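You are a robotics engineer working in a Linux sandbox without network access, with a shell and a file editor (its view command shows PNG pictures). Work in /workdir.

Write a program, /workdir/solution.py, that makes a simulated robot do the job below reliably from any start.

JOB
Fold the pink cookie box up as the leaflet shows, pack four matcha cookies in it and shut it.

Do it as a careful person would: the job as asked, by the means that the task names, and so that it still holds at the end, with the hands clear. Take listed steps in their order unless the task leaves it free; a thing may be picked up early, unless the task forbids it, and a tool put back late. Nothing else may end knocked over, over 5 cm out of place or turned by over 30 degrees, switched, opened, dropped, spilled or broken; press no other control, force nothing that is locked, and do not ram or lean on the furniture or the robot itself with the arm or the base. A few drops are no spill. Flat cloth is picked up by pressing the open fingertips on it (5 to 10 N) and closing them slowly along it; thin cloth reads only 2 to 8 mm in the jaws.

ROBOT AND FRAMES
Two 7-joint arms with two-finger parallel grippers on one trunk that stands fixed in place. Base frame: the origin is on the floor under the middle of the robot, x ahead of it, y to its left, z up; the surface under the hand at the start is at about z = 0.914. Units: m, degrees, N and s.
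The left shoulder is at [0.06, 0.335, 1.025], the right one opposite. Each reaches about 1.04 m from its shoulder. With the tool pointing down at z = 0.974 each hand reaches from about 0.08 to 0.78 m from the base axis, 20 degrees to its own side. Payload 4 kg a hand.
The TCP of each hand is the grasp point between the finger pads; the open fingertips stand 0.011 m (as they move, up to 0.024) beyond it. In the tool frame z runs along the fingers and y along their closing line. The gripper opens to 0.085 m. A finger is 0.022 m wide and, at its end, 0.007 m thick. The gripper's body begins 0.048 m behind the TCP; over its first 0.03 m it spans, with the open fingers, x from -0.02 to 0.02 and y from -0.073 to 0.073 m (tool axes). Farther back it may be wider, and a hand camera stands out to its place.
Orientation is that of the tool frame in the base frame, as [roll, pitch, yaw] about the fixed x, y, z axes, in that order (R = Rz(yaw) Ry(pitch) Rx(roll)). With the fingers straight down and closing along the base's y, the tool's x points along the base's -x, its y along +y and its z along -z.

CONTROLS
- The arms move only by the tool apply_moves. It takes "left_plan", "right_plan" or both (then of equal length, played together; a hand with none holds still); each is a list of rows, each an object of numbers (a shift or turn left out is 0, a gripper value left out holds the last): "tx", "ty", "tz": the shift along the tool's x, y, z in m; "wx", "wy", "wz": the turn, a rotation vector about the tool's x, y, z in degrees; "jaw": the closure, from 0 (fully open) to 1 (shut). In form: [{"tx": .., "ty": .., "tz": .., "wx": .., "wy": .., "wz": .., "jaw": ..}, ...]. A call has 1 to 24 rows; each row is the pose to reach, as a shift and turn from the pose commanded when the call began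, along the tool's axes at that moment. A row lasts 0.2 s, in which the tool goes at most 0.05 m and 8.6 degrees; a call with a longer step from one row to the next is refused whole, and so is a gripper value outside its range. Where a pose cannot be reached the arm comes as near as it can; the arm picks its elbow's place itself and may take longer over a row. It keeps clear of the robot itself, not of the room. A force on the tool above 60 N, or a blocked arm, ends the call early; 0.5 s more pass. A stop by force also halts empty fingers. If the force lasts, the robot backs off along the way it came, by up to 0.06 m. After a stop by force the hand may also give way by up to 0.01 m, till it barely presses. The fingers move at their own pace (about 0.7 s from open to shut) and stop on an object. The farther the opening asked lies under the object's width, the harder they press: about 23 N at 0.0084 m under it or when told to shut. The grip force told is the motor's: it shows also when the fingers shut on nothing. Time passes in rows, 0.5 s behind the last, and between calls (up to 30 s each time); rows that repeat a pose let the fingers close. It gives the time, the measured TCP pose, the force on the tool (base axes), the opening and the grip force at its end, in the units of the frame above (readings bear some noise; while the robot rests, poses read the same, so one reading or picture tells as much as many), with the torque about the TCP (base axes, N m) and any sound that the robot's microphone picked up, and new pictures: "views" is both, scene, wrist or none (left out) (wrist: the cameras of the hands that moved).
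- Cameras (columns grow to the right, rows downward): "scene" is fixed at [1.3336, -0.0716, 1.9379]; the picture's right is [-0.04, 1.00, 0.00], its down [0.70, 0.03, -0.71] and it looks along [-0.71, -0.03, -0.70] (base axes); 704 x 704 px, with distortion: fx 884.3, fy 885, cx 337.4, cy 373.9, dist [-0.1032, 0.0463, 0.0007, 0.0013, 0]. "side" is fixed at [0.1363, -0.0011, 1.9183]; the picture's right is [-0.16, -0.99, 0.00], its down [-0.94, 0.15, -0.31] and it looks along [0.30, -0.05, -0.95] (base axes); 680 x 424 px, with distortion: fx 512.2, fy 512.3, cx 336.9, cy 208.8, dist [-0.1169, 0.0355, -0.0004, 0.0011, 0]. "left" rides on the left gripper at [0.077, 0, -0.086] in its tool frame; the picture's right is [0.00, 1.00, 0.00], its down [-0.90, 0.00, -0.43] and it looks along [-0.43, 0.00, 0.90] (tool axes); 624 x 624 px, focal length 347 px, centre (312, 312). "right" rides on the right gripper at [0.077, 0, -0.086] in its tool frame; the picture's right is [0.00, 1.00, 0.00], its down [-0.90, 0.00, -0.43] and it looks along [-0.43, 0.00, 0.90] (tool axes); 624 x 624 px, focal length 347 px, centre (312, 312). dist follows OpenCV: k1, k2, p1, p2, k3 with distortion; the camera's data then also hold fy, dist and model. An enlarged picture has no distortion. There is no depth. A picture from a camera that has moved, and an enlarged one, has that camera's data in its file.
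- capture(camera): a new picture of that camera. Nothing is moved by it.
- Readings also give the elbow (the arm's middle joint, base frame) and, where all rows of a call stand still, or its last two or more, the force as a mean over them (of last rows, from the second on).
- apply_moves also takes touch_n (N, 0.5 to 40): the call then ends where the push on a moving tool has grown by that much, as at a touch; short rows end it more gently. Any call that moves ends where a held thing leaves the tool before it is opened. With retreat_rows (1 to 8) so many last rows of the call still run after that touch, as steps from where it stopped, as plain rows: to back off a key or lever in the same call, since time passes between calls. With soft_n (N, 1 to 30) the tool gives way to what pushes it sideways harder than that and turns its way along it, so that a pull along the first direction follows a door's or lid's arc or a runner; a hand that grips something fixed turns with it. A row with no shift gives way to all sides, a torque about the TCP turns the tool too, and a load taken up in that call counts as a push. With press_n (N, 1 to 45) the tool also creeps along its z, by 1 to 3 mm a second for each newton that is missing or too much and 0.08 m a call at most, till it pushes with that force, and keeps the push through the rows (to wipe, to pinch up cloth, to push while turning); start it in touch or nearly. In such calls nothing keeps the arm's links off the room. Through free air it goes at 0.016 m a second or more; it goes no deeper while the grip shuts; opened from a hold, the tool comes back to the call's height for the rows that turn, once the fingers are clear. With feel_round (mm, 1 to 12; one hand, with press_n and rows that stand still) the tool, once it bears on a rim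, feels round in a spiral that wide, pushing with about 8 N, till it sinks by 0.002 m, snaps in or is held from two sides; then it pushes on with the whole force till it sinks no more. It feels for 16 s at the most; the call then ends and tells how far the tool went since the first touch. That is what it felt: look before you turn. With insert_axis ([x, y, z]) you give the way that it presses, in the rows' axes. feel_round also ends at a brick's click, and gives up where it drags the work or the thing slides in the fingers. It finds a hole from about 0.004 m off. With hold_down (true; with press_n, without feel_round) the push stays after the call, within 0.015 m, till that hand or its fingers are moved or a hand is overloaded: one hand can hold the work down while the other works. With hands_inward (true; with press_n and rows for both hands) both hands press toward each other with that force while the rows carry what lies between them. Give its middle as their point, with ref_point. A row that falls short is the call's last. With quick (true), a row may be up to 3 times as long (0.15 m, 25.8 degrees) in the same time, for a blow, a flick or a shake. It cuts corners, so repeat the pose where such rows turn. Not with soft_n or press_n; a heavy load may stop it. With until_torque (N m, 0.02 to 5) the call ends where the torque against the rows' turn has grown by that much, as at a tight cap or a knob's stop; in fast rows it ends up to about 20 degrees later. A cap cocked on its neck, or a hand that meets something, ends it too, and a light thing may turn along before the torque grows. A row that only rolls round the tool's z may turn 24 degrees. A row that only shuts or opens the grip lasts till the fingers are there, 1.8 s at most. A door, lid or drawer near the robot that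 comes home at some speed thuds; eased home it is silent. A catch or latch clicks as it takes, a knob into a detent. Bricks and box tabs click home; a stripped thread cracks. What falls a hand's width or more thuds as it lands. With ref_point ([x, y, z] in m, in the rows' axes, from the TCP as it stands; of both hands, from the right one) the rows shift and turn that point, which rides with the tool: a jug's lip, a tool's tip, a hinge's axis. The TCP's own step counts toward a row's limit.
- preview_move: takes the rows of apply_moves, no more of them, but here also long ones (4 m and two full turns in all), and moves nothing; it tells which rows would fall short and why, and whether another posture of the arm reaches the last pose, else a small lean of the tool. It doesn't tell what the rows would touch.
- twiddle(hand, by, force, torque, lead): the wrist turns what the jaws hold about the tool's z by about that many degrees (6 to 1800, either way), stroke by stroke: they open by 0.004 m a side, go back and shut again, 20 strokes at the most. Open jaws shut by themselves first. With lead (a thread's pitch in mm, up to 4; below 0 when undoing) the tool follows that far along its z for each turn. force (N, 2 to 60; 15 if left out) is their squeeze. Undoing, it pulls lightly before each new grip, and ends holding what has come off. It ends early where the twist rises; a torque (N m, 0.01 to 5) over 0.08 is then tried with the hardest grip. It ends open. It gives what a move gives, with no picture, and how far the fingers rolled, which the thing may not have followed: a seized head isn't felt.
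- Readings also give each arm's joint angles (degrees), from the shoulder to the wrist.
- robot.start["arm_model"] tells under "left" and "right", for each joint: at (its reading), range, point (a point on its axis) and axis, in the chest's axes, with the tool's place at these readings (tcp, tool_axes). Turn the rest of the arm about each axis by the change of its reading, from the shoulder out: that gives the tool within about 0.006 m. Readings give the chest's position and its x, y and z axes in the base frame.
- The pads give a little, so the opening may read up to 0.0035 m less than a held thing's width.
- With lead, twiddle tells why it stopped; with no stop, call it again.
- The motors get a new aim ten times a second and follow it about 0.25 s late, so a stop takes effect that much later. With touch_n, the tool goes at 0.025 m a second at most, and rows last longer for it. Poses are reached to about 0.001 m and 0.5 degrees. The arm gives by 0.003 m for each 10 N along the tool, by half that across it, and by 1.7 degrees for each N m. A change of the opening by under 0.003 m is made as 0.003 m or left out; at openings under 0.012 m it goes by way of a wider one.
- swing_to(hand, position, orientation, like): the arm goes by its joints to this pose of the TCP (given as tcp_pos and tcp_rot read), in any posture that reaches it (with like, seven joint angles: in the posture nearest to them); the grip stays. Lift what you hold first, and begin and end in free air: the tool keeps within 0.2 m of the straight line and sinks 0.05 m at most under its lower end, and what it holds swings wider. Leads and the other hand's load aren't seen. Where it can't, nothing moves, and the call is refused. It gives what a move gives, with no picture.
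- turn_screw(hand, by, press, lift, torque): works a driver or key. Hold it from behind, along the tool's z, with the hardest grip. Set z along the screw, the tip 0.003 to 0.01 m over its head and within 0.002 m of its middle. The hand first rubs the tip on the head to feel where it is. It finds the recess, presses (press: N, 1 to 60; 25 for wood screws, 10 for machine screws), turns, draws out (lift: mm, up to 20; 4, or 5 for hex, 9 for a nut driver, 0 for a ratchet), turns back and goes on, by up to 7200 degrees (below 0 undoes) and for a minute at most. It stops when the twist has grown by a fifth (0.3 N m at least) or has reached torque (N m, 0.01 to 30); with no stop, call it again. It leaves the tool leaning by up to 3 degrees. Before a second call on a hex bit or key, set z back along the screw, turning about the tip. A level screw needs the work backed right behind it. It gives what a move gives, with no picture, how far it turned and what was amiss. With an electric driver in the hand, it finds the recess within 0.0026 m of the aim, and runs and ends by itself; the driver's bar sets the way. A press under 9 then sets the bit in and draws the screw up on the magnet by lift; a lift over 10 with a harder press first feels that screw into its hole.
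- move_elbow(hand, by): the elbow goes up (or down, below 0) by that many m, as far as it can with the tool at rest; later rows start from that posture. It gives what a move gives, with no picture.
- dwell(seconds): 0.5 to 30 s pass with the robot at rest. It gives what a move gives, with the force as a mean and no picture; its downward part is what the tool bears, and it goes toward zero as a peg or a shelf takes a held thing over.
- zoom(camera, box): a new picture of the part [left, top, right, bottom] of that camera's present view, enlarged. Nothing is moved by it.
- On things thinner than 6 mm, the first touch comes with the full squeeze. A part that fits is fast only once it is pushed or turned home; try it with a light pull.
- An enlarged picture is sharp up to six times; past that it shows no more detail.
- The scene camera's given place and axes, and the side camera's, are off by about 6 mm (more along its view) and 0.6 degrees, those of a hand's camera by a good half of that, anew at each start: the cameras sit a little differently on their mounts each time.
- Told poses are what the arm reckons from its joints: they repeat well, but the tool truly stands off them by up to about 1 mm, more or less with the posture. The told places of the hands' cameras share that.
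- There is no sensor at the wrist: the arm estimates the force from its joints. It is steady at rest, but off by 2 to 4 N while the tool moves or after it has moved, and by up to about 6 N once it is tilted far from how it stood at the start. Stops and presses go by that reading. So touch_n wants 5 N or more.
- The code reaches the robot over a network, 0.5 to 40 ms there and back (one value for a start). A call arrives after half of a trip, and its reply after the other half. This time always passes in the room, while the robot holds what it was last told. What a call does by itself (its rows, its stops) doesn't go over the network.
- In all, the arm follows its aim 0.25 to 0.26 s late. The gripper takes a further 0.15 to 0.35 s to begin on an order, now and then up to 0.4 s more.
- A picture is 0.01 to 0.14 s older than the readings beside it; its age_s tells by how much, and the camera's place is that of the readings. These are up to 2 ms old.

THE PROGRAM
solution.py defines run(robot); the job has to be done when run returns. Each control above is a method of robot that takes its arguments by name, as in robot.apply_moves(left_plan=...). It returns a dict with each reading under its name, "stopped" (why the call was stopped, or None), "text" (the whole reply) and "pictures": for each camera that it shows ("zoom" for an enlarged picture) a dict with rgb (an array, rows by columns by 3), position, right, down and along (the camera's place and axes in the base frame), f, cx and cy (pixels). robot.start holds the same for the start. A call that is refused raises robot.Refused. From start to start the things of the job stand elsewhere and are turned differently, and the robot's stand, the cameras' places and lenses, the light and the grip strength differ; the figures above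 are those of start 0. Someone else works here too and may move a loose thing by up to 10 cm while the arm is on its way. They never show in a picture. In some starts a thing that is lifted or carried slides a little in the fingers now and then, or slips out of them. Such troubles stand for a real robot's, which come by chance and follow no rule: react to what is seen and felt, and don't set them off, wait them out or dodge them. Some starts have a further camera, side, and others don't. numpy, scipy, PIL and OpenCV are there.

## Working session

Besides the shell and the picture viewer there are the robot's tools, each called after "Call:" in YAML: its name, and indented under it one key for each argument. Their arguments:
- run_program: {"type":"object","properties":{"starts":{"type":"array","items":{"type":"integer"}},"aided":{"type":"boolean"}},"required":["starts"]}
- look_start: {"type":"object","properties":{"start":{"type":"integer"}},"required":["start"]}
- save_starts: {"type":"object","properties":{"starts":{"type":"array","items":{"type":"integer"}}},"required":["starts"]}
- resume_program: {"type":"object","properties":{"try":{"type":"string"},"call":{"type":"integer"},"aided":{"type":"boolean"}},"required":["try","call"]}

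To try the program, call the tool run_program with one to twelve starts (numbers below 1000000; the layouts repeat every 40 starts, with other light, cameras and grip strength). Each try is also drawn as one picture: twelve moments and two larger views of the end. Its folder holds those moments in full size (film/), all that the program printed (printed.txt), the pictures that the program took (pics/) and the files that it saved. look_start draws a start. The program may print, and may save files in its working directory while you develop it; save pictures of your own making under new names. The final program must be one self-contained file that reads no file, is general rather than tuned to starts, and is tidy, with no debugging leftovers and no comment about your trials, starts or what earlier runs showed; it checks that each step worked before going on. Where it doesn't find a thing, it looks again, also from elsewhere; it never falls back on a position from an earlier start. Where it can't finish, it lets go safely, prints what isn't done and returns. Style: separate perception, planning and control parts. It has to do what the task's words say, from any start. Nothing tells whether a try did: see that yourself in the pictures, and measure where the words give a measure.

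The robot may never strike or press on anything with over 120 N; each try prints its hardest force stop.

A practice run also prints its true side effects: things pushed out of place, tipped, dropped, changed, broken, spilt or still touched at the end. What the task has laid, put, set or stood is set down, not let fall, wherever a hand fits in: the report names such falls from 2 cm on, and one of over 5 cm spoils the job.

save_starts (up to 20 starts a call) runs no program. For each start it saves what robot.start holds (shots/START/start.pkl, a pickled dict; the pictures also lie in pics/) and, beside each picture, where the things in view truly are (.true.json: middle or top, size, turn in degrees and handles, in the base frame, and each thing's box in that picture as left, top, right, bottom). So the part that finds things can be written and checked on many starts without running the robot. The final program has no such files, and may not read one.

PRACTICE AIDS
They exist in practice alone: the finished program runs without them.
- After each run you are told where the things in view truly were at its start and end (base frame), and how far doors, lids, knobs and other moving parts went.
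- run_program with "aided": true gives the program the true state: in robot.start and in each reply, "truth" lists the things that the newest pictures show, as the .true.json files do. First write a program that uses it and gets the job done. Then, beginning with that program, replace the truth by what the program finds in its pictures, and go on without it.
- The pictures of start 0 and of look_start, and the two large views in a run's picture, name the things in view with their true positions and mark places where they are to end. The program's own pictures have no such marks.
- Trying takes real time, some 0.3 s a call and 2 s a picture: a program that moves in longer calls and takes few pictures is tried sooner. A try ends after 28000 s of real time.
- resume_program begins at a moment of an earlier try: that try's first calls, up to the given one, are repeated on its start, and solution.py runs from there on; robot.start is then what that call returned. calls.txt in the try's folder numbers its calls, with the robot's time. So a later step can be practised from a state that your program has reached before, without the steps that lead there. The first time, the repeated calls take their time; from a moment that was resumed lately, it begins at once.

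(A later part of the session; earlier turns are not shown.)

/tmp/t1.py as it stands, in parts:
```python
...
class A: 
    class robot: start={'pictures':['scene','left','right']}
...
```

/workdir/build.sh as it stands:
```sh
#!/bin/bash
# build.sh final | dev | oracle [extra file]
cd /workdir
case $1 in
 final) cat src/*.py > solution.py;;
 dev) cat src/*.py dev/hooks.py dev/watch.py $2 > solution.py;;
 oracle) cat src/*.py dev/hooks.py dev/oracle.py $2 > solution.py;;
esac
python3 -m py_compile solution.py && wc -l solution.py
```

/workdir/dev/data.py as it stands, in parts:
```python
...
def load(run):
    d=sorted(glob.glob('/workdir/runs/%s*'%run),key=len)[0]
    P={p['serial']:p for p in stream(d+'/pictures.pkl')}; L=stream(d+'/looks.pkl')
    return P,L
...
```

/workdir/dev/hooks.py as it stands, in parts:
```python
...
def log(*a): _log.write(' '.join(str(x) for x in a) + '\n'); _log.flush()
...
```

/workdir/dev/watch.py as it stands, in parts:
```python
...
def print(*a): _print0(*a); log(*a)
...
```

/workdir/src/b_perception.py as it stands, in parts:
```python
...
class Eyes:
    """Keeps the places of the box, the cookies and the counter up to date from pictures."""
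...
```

Call:
save_starts:
  starts: [41,42,47,50,55,57,59,43,44,45,48,53]

```text
shots/41: start.pkl, pics/000_scene.true.json, pics/000_right.true.json, pics/000_left.true.json, pics/000_side.true.json
shots/42: start.pkl, pics/000_scene.true.json, pics/000_right.true.json, pics/000_left.true.json, pics/000_side.true.json
shots/47: start.pkl, pics/000_scene.true.json, pics/000_right.true.json, pics/000_left.true.json, pics/000_side.true.json
shots/50: start.pkl, pics/000_scene.true.json, pics/000_right.true.json, pics/000_left.true.json, pics/000_side.true.json
shots/55: start.pkl, pics/000_scene.true.json, pics/000_right.true.json, pics/000_left.true.json, pics/000_side.true.json
shots/57: start.pkl, pics/000_scene.true.json, pics/000_right.true.json, pics/000_left.true.json, pics/000_side.true.json
shots/59: start.pkl, pics/000_scene.true.json, pics/000_right.true.json, pics/000_left.true.json, pics/000_side.true.json
shots/43: start.pkl, pics/000_scene.true.json, pics/000_right.true.json, pics/000_left.true.json, pics/000_side.true.json
shots/44: start.pkl, pics/000_scene.true.json, pics/000_right.true.json, pics/000_left.true.json, pics/000_side.true.json
shots/45: start.pkl, pics/000_scene.true.json, pics/000_right.true.json, pics/000_left.true.json, pics/000_side.true.json
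shots/48: start.pkl, pics/000_scene.true.json, pics/000_right.true.json, pics/000_left.true.json, pics/000_side.true.json
shots/53: start.pkl, pics/000_scene.true.json, pics/000_right.true.json, pics/000_left.true.json, pics/000_side.true.json
```

```bash
cd /workdir && cat > dev/noside.py <<'E'
_eyes_init = Eyes.__init__
def _init(self, arms):
    if round(arms.robot.start['left_tcp_pos'][0] * 1e4) % 2 == 0:
        arms.robot.start['pictures'].pop('side', None); log('NO SIDE')
    _eyes_init(self, arms)
Eyes.__init__ = _init
E
python3 - <<'E'
import pickle
for s in [41, 42, 47, 50, 55, 57, 59, 43, 44, 45, 48, 53]:
    d=pickle.load(open(f'/workdir/shots/{s}/start.pkl','rb')); print(s, round(d['left_tcp_pos'][0]*1e4)%2==0, end='; ')
E
./build.sh dev dev/noside.py
```

```text
41 False; 42 True; 47 False; 50 True; 55 True; 57 False; 59 False; 43 True; 44 True; 45 False; 48 False; 53 False; 1886 solution.py
```

Call:
run_program:
  starts: [41,42,47,50,55,57,59,43,44,45,48,53]
  aided: true

```text
start 41: the program ran to its end; ended at 774 s after 519 calls; force stops 0; side effects: none; picture: runs/059_start41/film.png
truly, at the start (base frame, m): pink cookie box middle [0.653, -0.16, 0.915], turned 160.0 degrees; matcha cookie middle [0.581, 0.132, 0.923], turned -6.0 degrees; pink cookie box inside top [0.652, -0.162, 0.917], turned 160.0 degrees; matcha cookie middle [0.702, 0.186, 0.923], turned 104.0 degrees; matcha cookie middle [0.664, 0.105, 0.923], turned 52.0 degrees; matcha cookie middle [0.508, 0.127, 0.923], turned -80.0 degrees; pink cookie box right back ear middle [0.522, -0.227, 0.915], turned to 0.0 degrees (shut 90.0, open 0.0); pink cookie box right lid wing middle [0.496, -0.329, 0.915], turned to 0.0 degrees (shut 90.0, open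 0.0); pink cookie box right side middle [0.557, -0.126, 0.915], turned to -0.0 degrees (shut 90.0, open 0.0); pink cookie box back wall middle [0.617, -0.261, 0.915], turned to -0.0 degrees (shut 90.0, open 0.0); pink cookie box lid middle [0.583, -0.357, 0.915], turned to 0.0 degrees (shut 90.0, open 0.0); pink cookie box right front ear middle [0.593, -0.025, 0.915], turned to -0.0 degrees (shut 90.0, open 0.0); pink cookie box lid flap middle [0.551, -0.448, 0.915], turned to 0.0 degrees (shut 90.0, open 0.0); pink cookie box front wall middle [0.689, -0.06, 0.915], turned to -0.0 degrees (shut 90.0, open 0.0); pink cookie box left back ear middle [0.713, -0.294, 0.915], turned to 0.0 degrees (shut 90.0, open 0.0); pink cookie box left lid wing middle [0.668, -0.39, 0.915], turned to 0.0 degrees (shut 90.0, open 0.0)
truly, at the end (base frame, m): pink cookie box middle [0.543, -0.11, 0.915], turned 179.0 degrees; pink cookie box inside top [0.543, -0.112, 0.917], turned 179.0 degrees; pink cookie box right back ear middle [0.493, -0.188, 0.941], turned to 89.4 degrees (shut 90.0, open 0.0); pink cookie box back wall middle [0.542, -0.193, 0.941], turned to 87.6 degrees (shut 90.0, open 0.0); pink cookie box right lid wing middle [0.473, -0.113, 0.945], turned to 97.1 degrees (shut 90.0, open 0.0); pink cookie box right side middle [0.466, -0.109, 0.941], turned to 89.6 degrees (shut 90.0, open 0.0); pink cookie box left back ear middle [0.59, -0.189, 0.941], turned to 89.4 degrees (shut 90.0, open 0.0); pink cookie box lid middle [0.543, -0.117, 0.964], turned to 93.4 degrees (shut 90.0, open 0.0); pink cookie box left lid wing middle [0.613, -0.115, 0.945], turned to 96.3 degrees (shut 90.0, open 0.0)
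truly, parts that move: pink cookie box right back ear turns from 90 (shut) to 0 (open) degrees: 0 at the start, -25.3 to 155.7 on the way, 89.4 at the end; pink cookie box right lid wing turns from 90 (shut) to 0 (open) degrees: 0 at the start, 0 to 167.2 on the way, 97.1 at the end; pink cookie box right side turns from 90 (shut) to 0 (open) degrees: -0 at the start, -0 to 145.2 on the way, 89.6 at the end; pink cookie box back wall turns from 90 (shut) to 0 (open) degrees: -0 at the start, -0.1 to 90.5 on the way, 87.6 at the end; pink cookie box lid turns from 90 (shut) to 0 (open) degrees: 0 at the start, -0.3 to 93.4 on the way, 93.4 at the end; pink cookie box right front ear turns from 90 (shut) to 0 (open) degrees: -0 at the start, -25.3 to 149 on the way, 89.6 at the end; pink cookie box lid flap turns from 90 (shut) to 0 (open) degrees: 0 at the start, 0 to 104.1 on the way, 86.3 at the end; pink cookie box front wall turns from 90 (shut) to 0 (open) degrees: -0 at the start, -0 to 90.7 on the way, 89.4 at the end
The box is folded, packed with four cookies and shut.

start 42: the program ran to its end; ended at 779 s after 465 calls; force stops 0; side effects: none; picture: runs/059_start42/film.png
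truly, at the start (base frame, m): pink cookie box middle [0.612, -0.11, 0.915], turned 169.0 degrees; matcha cookie middle [0.668, 0.205, 0.923], turned 60.0 degrees; pink cookie box inside top [0.612, -0.112, 0.917], turned 169.0 degrees; matcha cookie middle [0.517, 0.119, 0.923], turned -92.0 degrees; matcha cookie middle [0.589, 0.159, 0.923], turned -3.0 degrees; matcha cookie middle [0.737, 0.122, 0.923], turned 89.0 degrees; pink cookie box right side middle [0.512, -0.091, 0.915], turned to -0.0 degrees (shut 90.0, open 0.0); pink cookie box right back ear middle [0.492, -0.195, 0.915], turned to 0.0 degrees (shut 90.0, open 0.0); pink cookie box right front ear middle [0.533, 0.015, 0.915], turned to -0.0 degrees (shut 90.0, open 0.0); pink cookie box right lid wing middle [0.481, -0.3, 0.915], turned to 0.0 degrees (shut 90.0, open 0.0); pink cookie box back wall middle [0.591, -0.215, 0.915], turned to -0.0 degrees (shut 90.0, open 0.0); pink cookie box front wall middle [0.633, -0.006, 0.915], turned to -0.0 degrees (shut 90.0, open 0.0); pink cookie box wall top middle [0.638, 0.022, 0.915], turned to -0.0 degrees (shut 90.0, open 0.0); pink cookie box lid middle [0.571, -0.315, 0.915], turned to 0.0 degrees (shut 90.0, open 0.0); pink cookie box inner wall middle [0.644, 0.05, 0.915], turned to 0.0 degrees (shut 90.0, open 0.0); pink cookie box left side middle [0.712, -0.13, 0.915], turned to -0.0 degrees (shut 90.0, open 0.0)
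truly, at the end (base frame, m): pink cookie box middle [0.552, -0.089, 0.915], turned -179.0 degrees; matcha cookie middle [0.579, -0.121, 0.926], turned 59.0 degrees; pink cookie box inside top [0.552, -0.091, 0.917], turned -179.0 degrees; matcha cookie middle [0.524, -0.118, 0.926], turned 75.0 degrees; matcha cookie middle [0.579, -0.063, 0.926], turned 57.0 degrees; matcha cookie middle [0.524, -0.066, 0.926], turned -121.0 degrees; pink cookie box right back ear middle [0.504, -0.168, 0.941], turned to 89.4 degrees (shut 90.0, open 0.0); pink cookie box back wall middle [0.552, -0.172, 0.941], turned to 87.5 degrees (shut 90.0, open 0.0); pink cookie box right lid wing middle [0.482, -0.094, 0.945], turned to 97.7 degrees (shut 90.0, open 0.0); pink cookie box right side middle [0.475, -0.09, 0.941], turned to 89.4 degrees (shut 90.0, open 0.0); pink cookie box left back ear middle [0.601, -0.167, 0.941], turned to 89.4 degrees (shut 90.0, open 0.0); pink cookie box lid middle [0.552, -0.096, 0.964], turned to 93.2 degrees (shut 90.0, open 0.0)
truly, parts that move: pink cookie box right side turns from 90 (shut) to 0 (open) degrees: -0 at the start, -0 to 145.6 on the way, 89.4 at the end; pink cookie box right back ear turns from 90 (shut) to 0 (open) degrees: 0 at the start, -26.4 to 157 on the way, 89.4 at the end; pink cookie box right front ear turns from 90 (shut) to 0 (open) degrees: -0 at the start, -26.4 to 149.9 on the way, 89.6 at the end; pink cookie box right lid wing turns from 90 (shut) to 0 (open) degrees: 0 at the start, 0 to 167.8 on the way, 97.7 at the end; pink cookie box back wall turns from 90 (shut) to 0 (open) degrees: -0 at the start, -0.1 to 90.5 on the way, 87.5 at the end; pink cookie box front wall turns from 90 (shut) to 0 (open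) degrees: -0 at the start, -0 to 90.6 on the way, 89.4 at the end; pink cookie box wall top turns from 90 (shut) to 0 (open) degrees: -0 at the start, -0 to 98.3 on the way, 89.2 at the end; pink cookie box lid turns from 90 (shut) to 0 (open) degrees: 0 at the start, -0.3 to 93.2 on the way, 93.2 at the end
The box is folded, packed with four cookies and shut.

start 47: the program ran to its end; ended at 802 s after 537 calls; force stops 0; side effects: none; picture: runs/059_start47/film.png
truly, at the start (base frame, m): pink cookie box middle [0.417, -0.109, 0.915], turned -162.0 degrees; matcha cookie middle [0.406, 0.169, 0.923], turned -36.0 degrees; pink cookie box inside top [0.418, -0.111, 0.917], turned -162.0 degrees; matcha cookie middle [0.491, 0.114, 0.923], turned 20.0 degrees; matcha cookie middle [0.453, 0.269, 0.923], turned -60.0 degrees; matcha cookie middle [0.598, 0.188, 0.923], turned 128.0 degrees; pink cookie box right side middle [0.32, -0.14, 0.915], turned to -0.0 degrees (shut 90.0, open 0.0); pink cookie box front wall middle [0.384, -0.007, 0.915], turned to -0.0 degrees (shut 90.0, open 0.0); pink cookie box right front ear middle [0.288, -0.038, 0.915], turned to -0.0 degrees (shut 90.0, open 0.0); pink cookie box wall top middle [0.376, 0.02, 0.915], turned to -0.0 degrees (shut 90.0, open 0.0); pink cookie box back wall middle [0.45, -0.211, 0.915], turned to -0.0 degrees (shut 90.0, open 0.0); pink cookie box inner wall middle [0.367, 0.046, 0.915], turned to 0.0 degrees (shut 90.0, open 0.0); pink cookie box right back ear middle [0.353, -0.241, 0.915], turned to 0.0 degrees (shut 90.0, open 0.0); pink cookie box left side middle [0.514, -0.078, 0.915], turned to -0.0 degrees (shut 90.0, open 0.0); pink cookie box left front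 ear middle [0.481, 0.024, 0.915], turned to -0.0 degrees (shut 90.0, open 0.0); pink cookie box left back ear middle [0.546, -0.179, 0.915], turned to 0.0 degrees (shut 90.0, open 0.0)
truly, at the end (base frame, m): pink cookie box middle [0.445, -0.089, 0.915], turned 180.0 degrees; pink cookie box inside top [0.445, -0.091, 0.917], turned 180.0 degrees; pink cookie box back wall middle [0.445, -0.172, 0.941], turned to 87.5 degrees (shut 90.0, open 0.0); pink cookie box left back ear middle [0.494, -0.167, 0.941], turned to 89.4 degrees (shut 90.0, open 0.0); pink cookie box lid middle [0.445, -0.096, 0.965], turned to 92.8 degrees (shut 90.0, open 0.0); pink cookie box right lid wing middle [0.376, -0.093, 0.946], turned to 97.1 degrees (shut 90.0, open 0.0); pink cookie box right side middle [0.369, -0.089, 0.941], turned to 89.7 degrees (shut 90.0, open 0.0); white rose middle [0.702, 0.536, 0.93], turned -103.0 degrees; white rose middle [0.726, 0.572, 0.942], turned -143.0 degrees; pink cookie box left lid wing middle [0.515, -0.093, 0.946], turned to 96.5 degrees (shut 90.0, open 0.0); pink cookie box left side middle [0.522, -0.089, 0.941], turned to 89.5 degrees (shut 90.0, open 0.0); white rose middle [0.719, 0.499, 0.93], turned -99.0 degrees; pink cookie box wall top middle [0.445, -0.01, 0.966], turned to 85.8 degrees (shut 90.0, open 0.0); pink cookie box lid flap middle [0.445, -0.019, 0.944], turned to 86.9 degrees (shut 90.0, open 0.0); white rose middle [0.744, 0.523, 0.93], turned -96.0 degrees; pink cookie box inner wall middle [0.445, -0.014, 0.941], turned to 93.4 degrees (shut 90.0, open 0.0)
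truly, parts that move: pink cookie box right side turns from 90 (shut) to 0 (open) degrees: -0 at the start, -0 to 146.5 on the way, 89.7 at the end; pink cookie box front wall turns from 90 (shut) to 0 (open) degrees: -0 at the start, -0 to 90.5 on the way, 89.4 at the end; pink cookie box right front ear turns from 90 (shut) to 0 (open) degrees: -0 at the start, -27.9 to 149.8 on the way, 89.6 at the end; pink cookie box wall top turns from 90 (shut) to 0 (open) degrees: -0 at the start, -0 to 98 on the way, 85.8 at the end; pink cookie box back wall turns from 90 (shut) to 0 (open) degrees: -0 at the start, -0.2 to 90.5 on the way, 87.5 at the end; pink cookie box inner wall turns from 90 (shut) to 0 (open) degrees: 0 at the start, 0 to 109.4 on the way, 93.4 at the end; pink cookie box right back ear turns from 90 (shut) to 0 (open) degrees: 0 at the start, -27.9 to 158.1 on the way, 90.1 at the end; pink cookie box left side turns from 90 (shut) to 0 (open) degrees: -0 at the start, -0 to 146.5 on the way, 89.5 at the end
The box is folded, packed with four cookies and shut.

start 50: the program ran to its end; ended at 810 s after 490 calls; force stops 0; side effects: none; picture: runs/059_start50/film.png
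truly, at the start (base frame, m): pink cookie box middle [0.591, -0.133, 0.915], turned 148.0 degrees; matcha cookie middle [0.535, 0.091, 0.923], turned -3.0 degrees; pink cookie box inside top [0.59, -0.134, 0.917], turned 148.0 degrees; matcha cookie middle [0.752, 0.099, 0.923], turned 103.0 degrees; matcha cookie middle [0.516, 0.166, 0.923], turned -78.0 degrees; matcha cookie middle [0.643, 0.109, 0.923], turned 50.0 degrees; pink cookie box right back ear middle [0.448, -0.169, 0.915], turned to 0.0 degrees (shut 90.0, open 0.0); pink cookie box right side middle [0.504, -0.079, 0.915], turned to -0.0 degrees (shut 90.0, open 0.0); pink cookie box right lid wing middle [0.402, -0.264, 0.915], turned to 0.0 degrees (shut 90.0, open 0.0); pink cookie box back wall middle [0.534, -0.223, 0.915], turned to -0.0 degrees (shut 90.0, open 0.0); pink cookie box lid middle [0.481, -0.31, 0.915], turned to -0.0 degrees (shut 90.0, open 0.0); pink cookie box right front ear middle [0.561, 0.012, 0.915], turned to -0.0 degrees (shut 90.0, open 0.0); pink cookie box left back ear middle [0.621, -0.276, 0.915], turned to 0.0 degrees (shut 90.0, open 0.0); pink cookie box lid flap middle [0.43, -0.392, 0.915], turned to 0.0 degrees (shut 90.0, open 0.0); pink cookie box left lid wing middle [0.557, -0.36, 0.915], turned to 0.0 degrees (shut 90.0, open 0.0); pink cookie box front wall middle [0.647, -0.042, 0.915], turned to -0.0 degrees (shut 90.0, open 0.0)
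truly, at the end (base frame, m): pink cookie box middle [0.546, -0.107, 0.915], turned -179.0 degrees; matcha cookie middle [0.577, -0.138, 0.925], turned -175.0 degrees; matcha cookie middle [0.519, -0.139, 0.926], turned 67.0 degrees; matcha cookie middle [0.575, -0.081, 0.926], turned 72.0 degrees; matcha cookie middle [0.518, -0.083, 0.926], turned -103.0 degrees; pink cookie box right back ear middle [0.499, -0.187, 0.941], turned to 89.4 degrees (shut 90.0, open 0.0); pink cookie box back wall middle [0.548, -0.19, 0.941], turned to 87.5 degrees (shut 90.0, open 0.0); pink cookie box right lid wing middle [0.476, -0.113, 0.946], turned to 97.1 degrees (shut 90.0, open 0.0); pink cookie box right side middle [0.469, -0.109, 0.941], turned to 89.5 degrees (shut 90.0, open 0.0); pink cookie box lid middle [0.546, -0.115, 0.965], turned to 93.0 degrees (shut 90.0, open 0.0); pink cookie box left back ear middle [0.596, -0.185, 0.941], turned to 89.6 degrees (shut 90.0, open 0.0); pink cookie box left lid wing middle [0.616, -0.11, 0.946], turned to 96.3 degrees (shut 90.0, open 0.0); pink cookie box right front ear middle [0.497, -0.03, 0.941], turned to 89.6 degrees (shut 90.0, open 0.0)
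truly, parts that move: pink cookie box right back ear turns from 90 (shut) to 0 (open) degrees: 0 at the start, -26 to 155.3 on the way, 89.4 at the end; pink cookie box right side turns from 90 (shut) to 0 (open) degrees: -0 at the start, -0 to 145.5 on the way, 89.5 at the end; pink cookie box right lid wing turns from 90 (shut) to 0 (open) degrees: 0 at the start, 0 to 166.8 on the way, 97.1 at the end; pink cookie box back wall turns from 90 (shut) to 0 (open) degrees: -0 at the start, -0.1 to 90.5 on the way, 87.5 at the end; pink cookie box lid turns from 90 (shut) to 0 (open) degrees: -0 at the start, -0.3 to 93 on the way, 93 at the end; pink cookie box right front ear turns from 90 (shut) to 0 (open) degrees: -0 at the start, -26.1 to 148.4 on the way, 89.6 at the end; pink cookie box left back ear turns from 90 (shut) to 0 (open) degrees: 0 at the start, -26.3 to 158 on the way, 89.6 at the end; pink cookie box lid flap turns from 90 (shut) to 0 (open) degrees: 0 at the start, 0 to 102.8 on the way, 86.7 at the end
The box is folded, packed with four cookies and shut.

start 55: the program ran to its end; ended at 799 s after 467 calls; force stops 0; side effects: none; picture: runs/059_start55/film.png
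truly, at the start (base frame, m): pink cookie box middle [0.606, -0.231, 0.915], turned 162.0 degrees; matcha cookie middle [0.626, 0.022, 0.923], turned 50.0 degrees; pink cookie box inside top [0.606, -0.233, 0.917], turned 162.0 degrees; matcha cookie middle [0.516, 0.02, 0.923], turned -45.0 degrees; matcha cookie middle [0.588, 0.106, 0.923], turned -74.0 degrees; matcha cookie middle [0.711, 0.007, 0.923], turned 139.0 degrees; pink cookie box right back ear middle [0.477, -0.301, 0.915], turned to 0.0 degrees (shut 90.0, open 0.0); pink cookie box right side middle [0.509, -0.2, 0.915], turned to -0.0 degrees (shut 90.0, open 0.0); pink cookie box right lid wing middle [0.455, -0.405, 0.915], turned to 0.0 degrees (shut 90.0, open 0.0); pink cookie box right front ear middle [0.542, -0.098, 0.915], turned to -0.0 degrees (shut 90.0, open 0.0); pink cookie box back wall middle [0.574, -0.333, 0.915], turned to -0.0 degrees (shut 90.0, open 0.0); pink cookie box lid middle [0.543, -0.429, 0.915], turned to 0.0 degrees (shut 90.0, open 0.0); pink cookie box front wall middle [0.639, -0.129, 0.915], turned to -0.0 degrees (shut 90.0, open 0.0); pink cookie box wall top middle [0.647, -0.102, 0.915], turned to -0.0 degrees (shut 90.0, open 0.0); pink cookie box inner wall middle [0.656, -0.076, 0.915], turned to 0.0 degrees (shut 90.0, open 0.0); pink cookie box left back ear middle [0.671, -0.363, 0.915], turned to 0.0 degrees (shut 90.0, open 0.0)
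truly, at the end (base frame, m): pink cookie box middle [0.481, -0.126, 0.915], turned -179.0 degrees; matcha cookie middle [0.51, -0.157, 0.926], turned 110.0 degrees; matcha cookie middle [0.455, -0.155, 0.926], turned 49.0 degrees; matcha cookie middle [0.51, -0.099, 0.926], turned -13.0 degrees; matcha cookie middle [0.454, -0.102, 0.926], turned -29.0 degrees; pink cookie box right back ear middle [0.433, -0.205, 0.941], turned to 89.4 degrees (shut 90.0, open 0.0); pink cookie box back wall middle [0.481, -0.208, 0.941], turned to 87.5 degrees (shut 90.0, open 0.0); pink cookie box left back ear middle [0.53, -0.204, 0.941], turned to 89.4 degrees (shut 90.0, open 0.0); pink cookie box right lid wing middle [0.411, -0.131, 0.945], turned to 96.4 degrees (shut 90.0, open 0.0); pink cookie box right side middle [0.404, -0.126, 0.941], turned to 89.7 degrees (shut 90.0, open 0.0); pink cookie box lid middle [0.481, -0.133, 0.964], turned to 93.2 degrees (shut 90.0, open 0.0); pink cookie box left lid wing middle [0.551, -0.129, 0.945], turned to 95.4 degrees (shut 90.0, open 0.0); pink cookie box left side middle [0.557, -0.125, 0.941], turned to 89.4 degrees (shut 90.0, open 0.0); pink cookie box right front ear middle [0.433, -0.048, 0.941], turned to 89.6 degrees (shut 90.0, open 0.0); pink cookie box wall top middle [0.48, -0.047, 0.966], turned to 90.2 degrees (shut 90.0, open 0.0); pink cookie box lid flap middle [0.48, -0.056, 0.943], turned to 86.5 degrees (shut 90.0, open 0.0)
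truly, parts that move: pink cookie box right back ear turns from 90 (shut) to 0 (open) degrees: 0 at the start, -27.9 to 157.6 on the way, 89.4 at the end; pink cookie box right side turns from 90 (shut) to 0 (open) degrees: -0 at the start, -0 to 146.3 on the way, 89.7 at the end; pink cookie box right lid wing turns from 90 (shut) to 0 (open) degrees: 0 at the start, 0 to 165.6 on the way, 96.4 at the end; pink cookie box right front ear turns from 90 (shut) to 0 (open) degrees: -0 at the start, -27.9 to 149.8 on the way, 89.6 at the end; pink cookie box back wall turns from 90 (shut) to 0 (open) degrees: -0 at the start, -0.2 to 90.5 on the way, 87.5 at the end; pink cookie box lid turns from 90 (shut) to 0 (open) degrees: 0 at the start, -0.3 to 93.2 on the way, 93.2 at the end; pink cookie box front wall turns from 90 (shut) to 0 (open) degrees: -0 at the start, -0 to 90.5 on the way, 89.4 at the end; pink cookie box wall top turns from 90 (shut) to 0 (open) degrees: -0 at the start, -0 to 98 on the way, 90.2 at the end
The box is folded, packed with four cookies and shut.

start 57: the program ran to its end; ended at 780 s after 531 calls; force stops 0; side effects: none; picture: runs/059_start57/film.png
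truly, at the start (base frame, m): pink cookie box middle [0.535, -0.112, 0.915], turned 176.0 degrees; matcha cookie middle [0.353, 0.033, 0.923], turned -101.0 degrees; pink cookie box inside top [0.535, -0.113, 0.917], turned 176.0 degrees; matcha cookie middle [0.397, 0.131, 0.923], turned -18.0 degrees; matcha cookie middle [0.59, 0.151, 0.923], turned 98.0 degrees; matcha cookie middle [0.487, 0.178, 0.923], turned 29.0 degrees; pink cookie box right side middle [0.434, -0.104, 0.915], turned to -0.0 degrees (shut 90.0, open 0.0); pink cookie box right back ear middle [0.426, -0.21, 0.915], turned to 0.0 degrees (shut 90.0, open 0.0); pink cookie box back wall middle [0.527, -0.218, 0.915], turned to -0.0 degrees (shut 90.0, open 0.0); pink cookie box right front ear middle [0.442, 0.003, 0.915], turned to -0.0 degrees (shut 90.0, open 0.0); pink cookie box front wall middle [0.543, -0.005, 0.915], turned to -0.0 degrees (shut 90.0, open 0.0); pink cookie box right lid wing middle [0.428, -0.316, 0.915], turned to 0.0 degrees (shut 90.0, open 0.0); pink cookie box wall top middle [0.545, 0.023, 0.915], turned to -0.0 degrees (shut 90.0, open 0.0); pink cookie box lid middle [0.519, -0.319, 0.915], turned to 0.0 degrees (shut 90.0, open 0.0); pink cookie box left side middle [0.636, -0.119, 0.915], turned to -0.0 degrees (shut 90.0, open 0.0); pink cookie box left back ear middle [0.628, -0.225, 0.915], turned to 0.0 degrees (shut 90.0, open 0.0)
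truly, at the end (base frame, m): pink cookie box middle [0.456, -0.114, 0.915], turned -180.0 degrees; pink cookie box back wall middle [0.456, -0.196, 0.941], turned to 87.6 degrees (shut 90.0, open 0.0); pink cookie box left back ear middle [0.505, -0.192, 0.941], turned to 89.4 degrees (shut 90.0, open 0.0); pink cookie box right lid wing middle [0.386, -0.118, 0.945], turned to 96.8 degrees (shut 90.0, open 0.0); pink cookie box lid middle [0.456, -0.121, 0.964], turned to 93.5 degrees (shut 90.0, open 0.0); pink cookie box right side middle [0.379, -0.114, 0.941], turned to 89.6 degrees (shut 90.0, open 0.0); white rose middle [0.702, 0.486, 0.93], turned -103.0 degrees; white rose middle [0.726, 0.522, 0.942], turned -143.0 degrees; pink cookie box left lid wing middle [0.526, -0.117, 0.945], turned to 94.9 degrees (shut 90.0, open 0.0); pink cookie box left side middle [0.532, -0.113, 0.941], turned to 89.4 degrees (shut 90.0, open 0.0); white rose middle [0.719, 0.449, 0.93], turned -99.0 degrees; pink cookie box wall top middle [0.455, -0.035, 0.966], turned to 83.8 degrees (shut 90.0, open 0.0); pink cookie box lid flap middle [0.455, -0.043, 0.942], turned to 86.2 degrees (shut 90.0, open 0.0); pink cookie box inner wall middle [0.455, -0.039, 0.942], turned to 95.3 degrees (shut 90.0, open 0.0); pink cookie box front wall middle [0.455, -0.032, 0.941], turned to 89.5 degrees (shut 90.0, open 0.0); white rose middle [0.762, 0.519, 0.943], turned -64.0 degrees
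truly, parts that move: pink cookie box right side turns from 90 (shut) to 0 (open) degrees: -0 at the start, -0 to 146.5 on the way, 89.6 at the end; pink cookie box right back ear turns from 90 (shut) to 0 (open) degrees: 0 at the start, -27.9 to 156.5 on the way, 90.1 at the end; pink cookie box back wall turns from 90 (shut) to 0 (open) degrees: -0 at the start, -0.1 to 90.5 on the way, 87.6 at the end; pink cookie box right front ear turns from 90 (shut) to 0 (open) degrees: -0 at the start, -27.9 to 150.2 on the way, 89.6 at the end; pink cookie box front wall turns from 90 (shut) to 0 (open) degrees: -0 at the start, -0 to 90.5 on the way, 89.5 at the end; pink cookie box right lid wing turns from 90 (shut) to 0 (open) degrees: 0 at the start, 0 to 166.4 on the way, 96.8 at the end; pink cookie box wall top turns from 90 (shut) to 0 (open) degrees: -0 at the start, -0 to 98.2 on the way, 83.8 at the end; pink cookie box lid turns from 90 (shut) to 0 (open) degrees: 0 at the start, -0.3 to 93.5 on the way, 93.5 at the end
The box is folded, packed with four cookies and shut.

start 59: the program ran to its end; ended at 808 s after 533 calls; force stops 0; side effects: none; picture: runs/059_start59/film.png
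truly, at the start (base frame, m): pink cookie box middle [0.535, -0.197, 0.915], turned 164.0 degrees; matcha cookie middle [0.483, 0.047, 0.923], turned -42.0 degrees; pink cookie box inside top [0.535, -0.199, 0.917], turned 164.0 degrees; matcha cookie middle [0.65, 0.041, 0.923], turned 96.0 degrees; matcha cookie middle [0.57, 0.067, 0.923], turned 36.0 degrees; matcha cookie middle [0.4, -0.004, 0.923], turned -86.0 degrees; pink cookie box right side middle [0.437, -0.169, 0.915], turned to -0.0 degrees (shut 90.0, open 0.0); pink cookie box right back ear middle [0.408, -0.271, 0.915], turned to 0.0 degrees (shut 90.0, open 0.0); pink cookie box right front ear middle [0.467, -0.066, 0.915], turned to -0.0 degrees (shut 90.0, open 0.0); pink cookie box back wall middle [0.505, -0.3, 0.915], turned to -0.0 degrees (shut 90.0, open 0.0); pink cookie box front wall middle [0.565, -0.095, 0.915], turned to -0.0 degrees (shut 90.0, open 0.0); pink cookie box right lid wing middle [0.389, -0.375, 0.915], turned to 0.0 degrees (shut 90.0, open 0.0); pink cookie box wall top middle [0.572, -0.067, 0.915], turned to -0.0 degrees (shut 90.0, open 0.0); pink cookie box inner wall middle [0.58, -0.041, 0.915], turned to 0.0 degrees (shut 90.0, open 0.0); pink cookie box lid middle [0.477, -0.398, 0.915], turned to 0.0 degrees (shut 90.0, open 0.0); pink cookie box left side middle [0.633, -0.225, 0.915], turned to -0.0 degrees (shut 90.0, open 0.0)
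truly, at the end (base frame, m): pink cookie box middle [0.481, -0.148, 0.915], turned 180.0 degrees; pink cookie box inside top [0.481, -0.15, 0.917], turned 180.0 degrees; pink cookie box back wall middle [0.48, -0.231, 0.941], turned to 87.5 degrees (shut 90.0, open 0.0); pink cookie box left back ear middle [0.529, -0.227, 0.941], turned to 89.4 degrees (shut 90.0, open 0.0); pink cookie box right lid wing middle [0.411, -0.152, 0.945], turned to 96.7 degrees (shut 90.0, open 0.0); pink cookie box right side middle [0.404, -0.148, 0.941], turned to 89.5 degrees (shut 90.0, open 0.0); pink cookie box lid middle [0.481, -0.156, 0.964], turned to 93.2 degrees (shut 90.0, open 0.0); pink cookie box left lid wing middle [0.551, -0.153, 0.945], turned to 95.7 degrees (shut 90.0, open 0.0); pink cookie box left side middle [0.557, -0.149, 0.941], turned to 89.6 degrees (shut 90.0, open 0.0); pink cookie box wall top middle [0.481, -0.07, 0.966], turned to 84.8 degrees (shut 90.0, open 0.0); pink cookie box lid flap middle [0.481, -0.078, 0.943], turned to 86.5 degrees (shut 90.0, open 0.0); pink cookie box inner wall middle [0.481, -0.074, 0.941], turned to 94.4 degrees (shut 90.0, open 0.0)
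truly, parts that move: pink cookie box right side turns from 90 (shut) to 0 (open) degrees: -0 at the start, -0 to 144 on the way, 89.5 at the end; pink cookie box right back ear turns from 90 (shut) to 0 (open) degrees: 0 at the start, -22 to 158.8 on the way, 91.5 at the end; pink cookie box right front ear turns from 90 (shut) to 0 (open) degrees: -0 at the start, -22 to 150.2 on the way, 89.6 at the end; pink cookie box back wall turns from 90 (shut) to 0 (open) degrees: -0 at the start, -0.1 to 90.5 on the way, 87.5 at the end; pink cookie box front wall turns from 90 (shut) to 0 (open) degrees: -0 at the start, -0 to 90.6 on the way, 89.4 at the end; pink cookie box right lid wing turns from 90 (shut) to 0 (open) degrees: 0 at the start, 0 to 166.3 on the way, 96.7 at the end; pink cookie box wall top turns from 90 (shut) to 0 (open) degrees: -0 at the start, -0 to 98.2 on the way, 84.8 at the end; pink cookie box inner wall turns from 90 (shut) to 0 (open) degrees: 0 at the start, 0 to 109.7 on the way, 94.4 at the end
The box is folded, packed with four cookies and shut.

start 43: the program ran to its end; ended at 790 s after 474 calls; force stops 0; side effects: none; picture: runs/059_start43/film.png
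truly, at the start (base frame, m): pink cookie box middle [0.488, -0.047, 0.915], turned -173.0 degrees; matcha cookie middle [0.496, 0.172, 0.923], turned -20.0 degrees; pink cookie box inside top [0.488, -0.048, 0.917], turned -173.0 degrees; matcha cookie middle [0.576, 0.172, 0.923], turned 50.0 degrees; matcha cookie middle [0.621, 0.262, 0.923], turned 132.0 degrees; matcha cookie middle [0.476, 0.266, 0.923], turned -102.0 degrees; pink cookie box right side middle [0.387, -0.058, 0.915], turned to -0.0 degrees (shut 90.0, open 0.0); pink cookie box right back ear middle [0.399, -0.164, 0.915], turned to 0.0 degrees (shut 90.0, open 0.0); pink cookie box right front ear middle [0.374, 0.048, 0.915], turned to -0.0 degrees (shut 90.0, open 0.0); pink cookie box inner wall middle [0.469, 0.115, 0.915], turned to 0.0 degrees (shut 90.0, open 0.0); pink cookie box back wall middle [0.5, -0.153, 0.915], turned to -0.0 degrees (shut 90.0, open 0.0); pink cookie box wall top middle [0.472, 0.087, 0.915], turned to -0.0 degrees (shut 90.0, open 0.0); pink cookie box front wall middle [0.475, 0.059, 0.915], turned to -0.0 degrees (shut 90.0, open 0.0); pink cookie box right lid wing middle [0.421, -0.267, 0.915], turned to 0.0 degrees (shut 90.0, open 0.0); pink cookie box lid middle [0.511, -0.254, 0.915], turned to 0.0 degrees (shut 90.0, open 0.0); pink cookie box left side middle [0.589, -0.035, 0.915], turned to -0.0 degrees (shut 90.0, open 0.0)
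truly, at the end (base frame, m): pink cookie box middle [0.481, -0.023, 0.915], turned -179.0 degrees; matcha cookie middle [0.511, -0.052, 0.926], turned 111.0 degrees; pink cookie box inside top [0.481, -0.025, 0.917], turned -179.0 degrees; matcha cookie middle [0.455, -0.053, 0.926], turned 110.0 degrees; matcha cookie middle [0.51, 0.003, 0.926], turned 41.0 degrees; pink cookie box right back ear middle [0.433, -0.102, 0.941], turned to 89.4 degrees (shut 90.0, open 0.0); pink cookie box back wall middle [0.482, -0.106, 0.941], turned to 87.5 degrees (shut 90.0, open 0.0); pink cookie box left back ear middle [0.53, -0.101, 0.941], turned to 89.4 degrees (shut 90.0, open 0.0); pink cookie box right lid wing middle [0.411, -0.028, 0.946], turned to 97.0 degrees (shut 90.0, open 0.0); pink cookie box right side middle [0.404, -0.024, 0.941], turned to 89.6 degrees (shut 90.0, open 0.0); pink cookie box lid middle [0.481, -0.03, 0.965], turned to 93.0 degrees (shut 90.0, open 0.0); white rose middle [0.752, 0.536, 0.93], turned -103.0 degrees; pink cookie box right front ear middle [0.432, 0.055, 0.941], turned to 89.6 degrees (shut 90.0, open 0.0); pink cookie box wall top middle [0.48, 0.055, 0.966], turned to 85.1 degrees (shut 90.0, open 0.0); pink cookie box front wall middle [0.48, 0.059, 0.941], turned to 89.4 degrees (shut 90.0, open 0.0); white rose middle [0.776, 0.572, 0.942], turned -143.0 degrees
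truly, parts that move: pink cookie box right side turns from 90 (shut) to 0 (open) degrees: -0 at the start, -0 to 145.1 on the way, 89.6 at the end; pink cookie box right back ear turns from 90 (shut) to 0 (open) degrees: 0 at the start, -25 to 156.9 on the way, 89.4 at the end; pink cookie box right front ear turns from 90 (shut) to 0 (open) degrees: -0 at the start, -25 to 148.4 on the way, 89.6 at the end; pink cookie box inner wall turns from 90 (shut) to 0 (open) degrees: 0 at the start, 0 to 109.5 on the way, 94 at the end; pink cookie box back wall turns from 90 (shut) to 0 (open) degrees: -0 at the start, -0.1 to 90.5 on the way, 87.5 at the end; pink cookie box wall top turns from 90 (shut) to 0 (open) degrees: -0 at the start, -0 to 98.4 on the way, 85.1 at the end; pink cookie box front wall turns from 90 (shut) to 0 (open) degrees: -0 at the start, -0 to 90.6 on the way, 89.4 at the end; pink cookie box right lid wing turns from 90 (shut) to 0 (open) degrees: 0 at the start, 0 to 167.3 on the way, 97 at the end
The box is folded, packed with four cookies and shut.

start 44: the program ran to its end; ended at 739 s after 444 calls; force stops 0; side effects: none; picture: runs/059_start44/film.png
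truly, at the start (base frame, m): pink cookie box middle [0.518, -0.11, 0.915], turned 166.0 degrees; matcha cookie middle [0.562, 0.127, 0.923], turned 35.0 degrees; pink cookie box inside top [0.518, -0.112, 0.917], turned 166.0 degrees; matcha cookie middle [0.483, 0.168, 0.923], turned 11.0 degrees; matcha cookie middle [0.407, 0.171, 0.923], turned -101.0 degrees; matcha cookie middle [0.649, 0.164, 0.923], turned 111.0 degrees; pink cookie box right side middle [0.42, -0.086, 0.915], turned to -0.0 degrees (shut 90.0, open 0.0); pink cookie box right back ear middle [0.394, -0.189, 0.915], turned to 0.0 degrees (shut 90.0, open 0.0); pink cookie box back wall middle [0.493, -0.214, 0.915], turned to -0.0 degrees (shut 90.0, open 0.0); pink cookie box right front ear middle [0.446, 0.019, 0.915], turned to -0.0 degrees (shut 90.0, open 0.0); pink cookie box front wall middle [0.544, -0.007, 0.915], turned to -0.0 degrees (shut 90.0, open 0.0); pink cookie box left side middle [0.617, -0.135, 0.915], turned to -0.0 degrees (shut 90.0, open 0.0); pink cookie box wall top middle [0.551, 0.021, 0.915], turned to -0.0 degrees (shut 90.0, open 0.0); pink cookie box right lid wing middle [0.379, -0.293, 0.915], turned to 0.0 degrees (shut 90.0, open 0.0); pink cookie box left back ear middle [0.591, -0.238, 0.915], turned to 0.0 degrees (shut 90.0, open 0.0); pink cookie box lid middle [0.468, -0.312, 0.915], turned to 0.0 degrees (shut 90.0, open 0.0)
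truly, at the end (base frame, m): pink cookie box middle [0.483, -0.101, 0.915], turned 180.0 degrees; matcha cookie middle [0.511, -0.133, 0.926], turned 82.0 degrees; matcha cookie middle [0.456, -0.076, 0.926], turned -131.0 degrees; pink cookie box right back ear middle [0.434, -0.179, 0.941], turned to 89.4 degrees (shut 90.0, open 0.0); pink cookie box back wall middle [0.482, -0.183, 0.941], turned to 87.5 degrees (shut 90.0, open 0.0); pink cookie box left back ear middle [0.531, -0.18, 0.941], turned to 89.4 degrees (shut 90.0, open 0.0); pink cookie box right lid wing middle [0.413, -0.104, 0.945], turned to 97.2 degrees (shut 90.0, open 0.0); pink cookie box right side middle [0.406, -0.1, 0.941], turned to 89.5 degrees (shut 90.0, open 0.0); pink cookie box lid middle [0.483, -0.108, 0.964], turned to 93.3 degrees (shut 90.0, open 0.0); pink cookie box left lid wing middle [0.553, -0.105, 0.945], turned to 95.8 degrees (shut 90.0, open 0.0); pink cookie box left side middle [0.56, -0.101, 0.941], turned to 89.4 degrees (shut 90.0, open 0.0); white rose middle [0.752, 0.486, 0.93], turned -103.0 degrees; pink cookie box wall top middle [0.483, -0.022, 0.965], turned to 91.7 degrees (shut 90.0, open 0.0); white rose middle [0.776, 0.522, 0.942], turned -143.0 degrees; pink cookie box lid flap middle [0.483, -0.03, 0.943], turned to 86.4 degrees (shut 90.0, open 0.0); pink cookie box inner wall middle [0.483, -0.026, 0.941], turned to 87.5 degrees (shut 90.0, open 0.0)
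truly, parts that move: pink cookie box right side turns from 90 (shut) to 0 (open) degrees: -0 at the start, -0 to 146.1 on the way, 89.5 at the end; pink cookie box right back ear turns from 90 (shut) to 0 (open) degrees: 0 at the start, -27.7 to 156.2 on the way, 89.4 at the end; pink cookie box back wall turns from 90 (shut) to 0 (open) degrees: -0 at the start, -0.1 to 90.5 on the way, 87.5 at the end; pink cookie box right front ear turns from 90 (shut) to 0 (open) degrees: -0 at the start, -27.7 to 149.8 on the way, 89.6 at the end; pink cookie box front wall turns from 90 (shut) to 0 (open) degrees: -0 at the start, -0 to 90.5 on the way, 89.4 at the end; pink cookie box left side turns from 90 (shut) to 0 (open) degrees: -0 at the start, -0 to 145.6 on the way, 89.4 at the end; pink cookie box wall top turns from 90 (shut) to 0 (open) degrees: -0 at the start, -0 to 98.1 on the way, 91.7 at the end; pink cookie box right lid wing turns from 90 (shut) to 0 (open) degrees: 0 at the start, 0 to 167 on the way, 97.2 at the end
The box is folded, packed with four cookies and shut.

start 45: the program ran to its end; ended at 793 s after 535 calls; force stops 0; side effects: none; picture: runs/059_start45/film.png
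truly, at the start (base frame, m): pink cookie box middle [0.512, -0.203, 0.915], turned 172.0 degrees; matcha cookie middle [0.654, -0.011, 0.923], turned 150.0 degrees; pink cookie box inside top [0.512, -0.205, 0.917], turned 172.0 degrees; matcha cookie middle [0.576, 0.072, 0.923], turned 50.0 degrees; matcha cookie middle [0.419, 0.045, 0.923], turned -90.0 degrees; matcha cookie middle [0.492, 0.099, 0.923], turned -15.0 degrees; pink cookie box right side middle [0.412, -0.19, 0.915], turned to -0.0 degrees (shut 90.0, open 0.0); pink cookie box right back ear middle [0.398, -0.295, 0.915], turned to 0.0 degrees (shut 90.0, open 0.0); pink cookie box right front ear middle [0.426, -0.083, 0.915], turned to -0.0 degrees (shut 90.0, open 0.0); pink cookie box inner wall middle [0.534, -0.041, 0.915], turned to 0.0 degrees (shut 90.0, open 0.0); pink cookie box back wall middle [0.498, -0.309, 0.915], turned to -0.0 degrees (shut 90.0, open 0.0); pink cookie box right lid wing middle [0.394, -0.401, 0.915], turned to 0.0 degrees (shut 90.0, open 0.0); pink cookie box wall top middle [0.53, -0.069, 0.915], turned to -0.0 degrees (shut 90.0, open 0.0); pink cookie box front wall middle [0.527, -0.097, 0.915], turned to -0.0 degrees (shut 90.0, open 0.0); pink cookie box lid middle [0.485, -0.41, 0.915], turned to 0.0 degrees (shut 90.0, open 0.0); pink cookie box left side middle [0.613, -0.217, 0.915], turned to -0.0 degrees (shut 90.0, open 0.0)
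truly, at the end (base frame, m): pink cookie box middle [0.482, -0.109, 0.915], turned -180.0 degrees; pink cookie box inside top [0.482, -0.111, 0.917], turned -180.0 degrees; pink cookie box back wall middle [0.482, -0.192, 0.941], turned to 87.6 degrees (shut 90.0, open 0.0); pink cookie box left back ear middle [0.531, -0.188, 0.941], turned to 89.4 degrees (shut 90.0, open 0.0); pink cookie box right lid wing middle [0.412, -0.114, 0.945], turned to 96.1 degrees (shut 90.0, open 0.0); pink cookie box right side middle [0.405, -0.11, 0.941], turned to 89.5 degrees (shut 90.0, open 0.0); pink cookie box lid middle [0.482, -0.116, 0.964], turned to 93.6 degrees (shut 90.0, open 0.0); pink cookie box left lid wing middle [0.552, -0.113, 0.945], turned to 95.2 degrees (shut 90.0, open 0.0); pink cookie box left side middle [0.558, -0.109, 0.941], turned to 89.5 degrees (shut 90.0, open 0.0); pink cookie box wall top middle [0.481, -0.031, 0.966], turned to 88.3 degrees (shut 90.0, open 0.0); pink cookie box lid flap middle [0.481, -0.039, 0.942], turned to 86.1 degrees (shut 90.0, open 0.0); white rose middle [0.752, 0.436, 0.93], turned -103.0 degrees; pink cookie box inner wall middle [0.481, -0.035, 0.941], turned to 90.9 degrees (shut 90.0, open 0.0); white rose middle [0.776, 0.472, 0.942], turned -143.0 degrees; pink cookie box front wall middle [0.481, -0.027, 0.941], turned to 89.4 degrees (shut 90.0, open 0.0)
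truly, parts that move: pink cookie box right side turns from 90 (shut) to 0 (open) degrees: -0 at the start, -0 to 145.1 on the way, 89.5 at the end; pink cookie box right back ear turns from 90 (shut) to 0 (open) degrees: 0 at the start, -24.9 to 157.1 on the way, 90.5 at the end; pink cookie box right front ear turns from 90 (shut) to 0 (open) degrees: -0 at the start, -25 to 149.2 on the way, 89.6 at the end; pink cookie box inner wall turns from 90 (shut) to 0 (open) degrees: 0 at the start, 0 to 109.9 on the way, 90.9 at the end; pink cookie box back wall turns from 90 (shut) to 0 (open) degrees: -0 at the start, -0.2 to 90.5 on the way, 87.6 at the end; pink cookie box right lid wing turns from 90 (shut) to 0 (open) degrees: 0 at the start, 0 to 165.4 on the way, 96.1 at the end; pink cookie box wall top turns from 90 (shut) to 0 (open) degrees: -0 at the start, -0 to 98.2 on the way, 88.3 at the end; pink cookie box front wall turns from 90 (shut) to 0 (open) degrees: -0 at the start, -0 to 90.6 on the way, 89.4 at the end
The box is folded, packed with four cookies and shut.

start 48: the program ran to its end; ended at 799 s after 524 calls; force stops 0; side effects: none; picture: runs/059_start48/film.png
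truly, at the start (base frame, m): pink cookie box middle [0.527, -0.097, 0.915], turned -173.0 degrees; matcha cookie middle [0.478, 0.173, 0.923], turned 11.0 degrees; pink cookie box inside top [0.527, -0.099, 0.917], turned -173.0 degrees; matcha cookie middle [0.656, 0.108, 0.923], turned 101.0 degrees; matcha cookie middle [0.575, 0.214, 0.923], turned 64.0 degrees; matcha cookie middle [0.464, 0.263, 0.923], turned -75.0 degrees; pink cookie box right side middle [0.426, -0.109, 0.915], turned to -0.0 degrees (shut 90.0, open 0.0); pink cookie box right front ear middle [0.414, -0.002, 0.915], turned to -0.0 degrees (shut 90.0, open 0.0); pink cookie box right back ear middle [0.438, -0.215, 0.915], turned to 0.0 degrees (shut 90.0, open 0.0); pink cookie box inner wall middle [0.508, 0.065, 0.915], turned to 0.0 degrees (shut 90.0, open 0.0); pink cookie box wall top middle [0.512, 0.037, 0.915], turned to -0.0 degrees (shut 90.0, open 0.0); pink cookie box front wall middle [0.515, 0.009, 0.915], turned to -0.0 degrees (shut 90.0, open 0.0); pink cookie box back wall middle [0.539, -0.203, 0.915], turned to -0.0 degrees (shut 90.0, open 0.0); pink cookie box right lid wing middle [0.461, -0.318, 0.915], turned to 0.0 degrees (shut 90.0, open 0.0); pink cookie box left side middle [0.628, -0.086, 0.915], turned to -0.0 degrees (shut 90.0, open 0.0); pink cookie box lid middle [0.551, -0.304, 0.915], turned to 0.0 degrees (shut 90.0, open 0.0)
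truly, at the end (base frame, m): pink cookie box middle [0.482, -0.081, 0.915], turned -180.0 degrees; pink cookie box inside top [0.482, -0.082, 0.917], turned -180.0 degrees; pink cookie box back wall middle [0.482, -0.163, 0.941], turned to 87.6 degrees (shut 90.0, open 0.0); pink cookie box left back ear middle [0.531, -0.159, 0.941], turned to 89.5 degrees (shut 90.0, open 0.0); pink cookie box right lid wing middle [0.412, -0.085, 0.945], turned to 96.2 degrees (shut 90.0, open 0.0); pink cookie box right side middle [0.405, -0.081, 0.941], turned to 89.6 degrees (shut 90.0, open 0.0); pink cookie box lid middle [0.482, -0.088, 0.964], turned to 93.4 degrees (shut 90.0, open 0.0); pink cookie box left lid wing middle [0.552, -0.085, 0.945], turned to 95.6 degrees (shut 90.0, open 0.0); white rose middle [0.752, 0.536, 0.93], turned -103.0 degrees; pink cookie box left side middle [0.559, -0.081, 0.941], turned to 89.4 degrees (shut 90.0, open 0.0); white rose middle [0.776, 0.572, 0.942], turned -143.0 degrees; pink cookie box wall top middle [0.482, -0.002, 0.966], turned to 87.6 degrees (shut 90.0, open 0.0); pink cookie box lid flap middle [0.482, -0.01, 0.942], turned to 86.3 degrees (shut 90.0, open 0.0); pink cookie box inner wall middle [0.482, -0.006, 0.941], turned to 91.6 degrees (shut 90.0, open 0.0)
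truly, parts that move: pink cookie box right side turns from 90 (shut) to 0 (open) degrees: -0 at the start, -0 to 146.1 on the way, 89.6 at the end; pink cookie box right front ear turns from 90 (shut) to 0 (open) degrees: -0 at the start, -27.9 to 149.7 on the way, 89.6 at the end; pink cookie box right back ear turns from 90 (shut) to 0 (open) degrees: 0 at the start, -27.9 to 157.5 on the way, 90.3 at the end; pink cookie box inner wall turns from 90 (shut) to 0 (open) degrees: 0 at the start, 0 to 109.7 on the way, 91.6 at the end; pink cookie box wall top turns from 90 (shut) to 0 (open) degrees: -0 at the start, -0 to 98.1 on the way, 87.6 at the end; pink cookie box front wall turns from 90 (shut) to 0 (open) degrees: -0 at the start, -0 to 90.5 on the way, 89.4 at the end; pink cookie box back wall turns from 90 (shut) to 0 (open) degrees: -0 at the start, -0.1 to 90.5 on the way, 87.6 at the end; pink cookie box right lid wing turns from 90 (shut) to 0 (open) degrees: 0 at the start, 0 to 165.2 on the way, 96.2 at the end
The box is folded, packed with four cookies and shut.

start 53: the program ran to its end; ended at 767 s after 525 calls; force stops 0; side effects: none; picture: runs/059_start53/film.png
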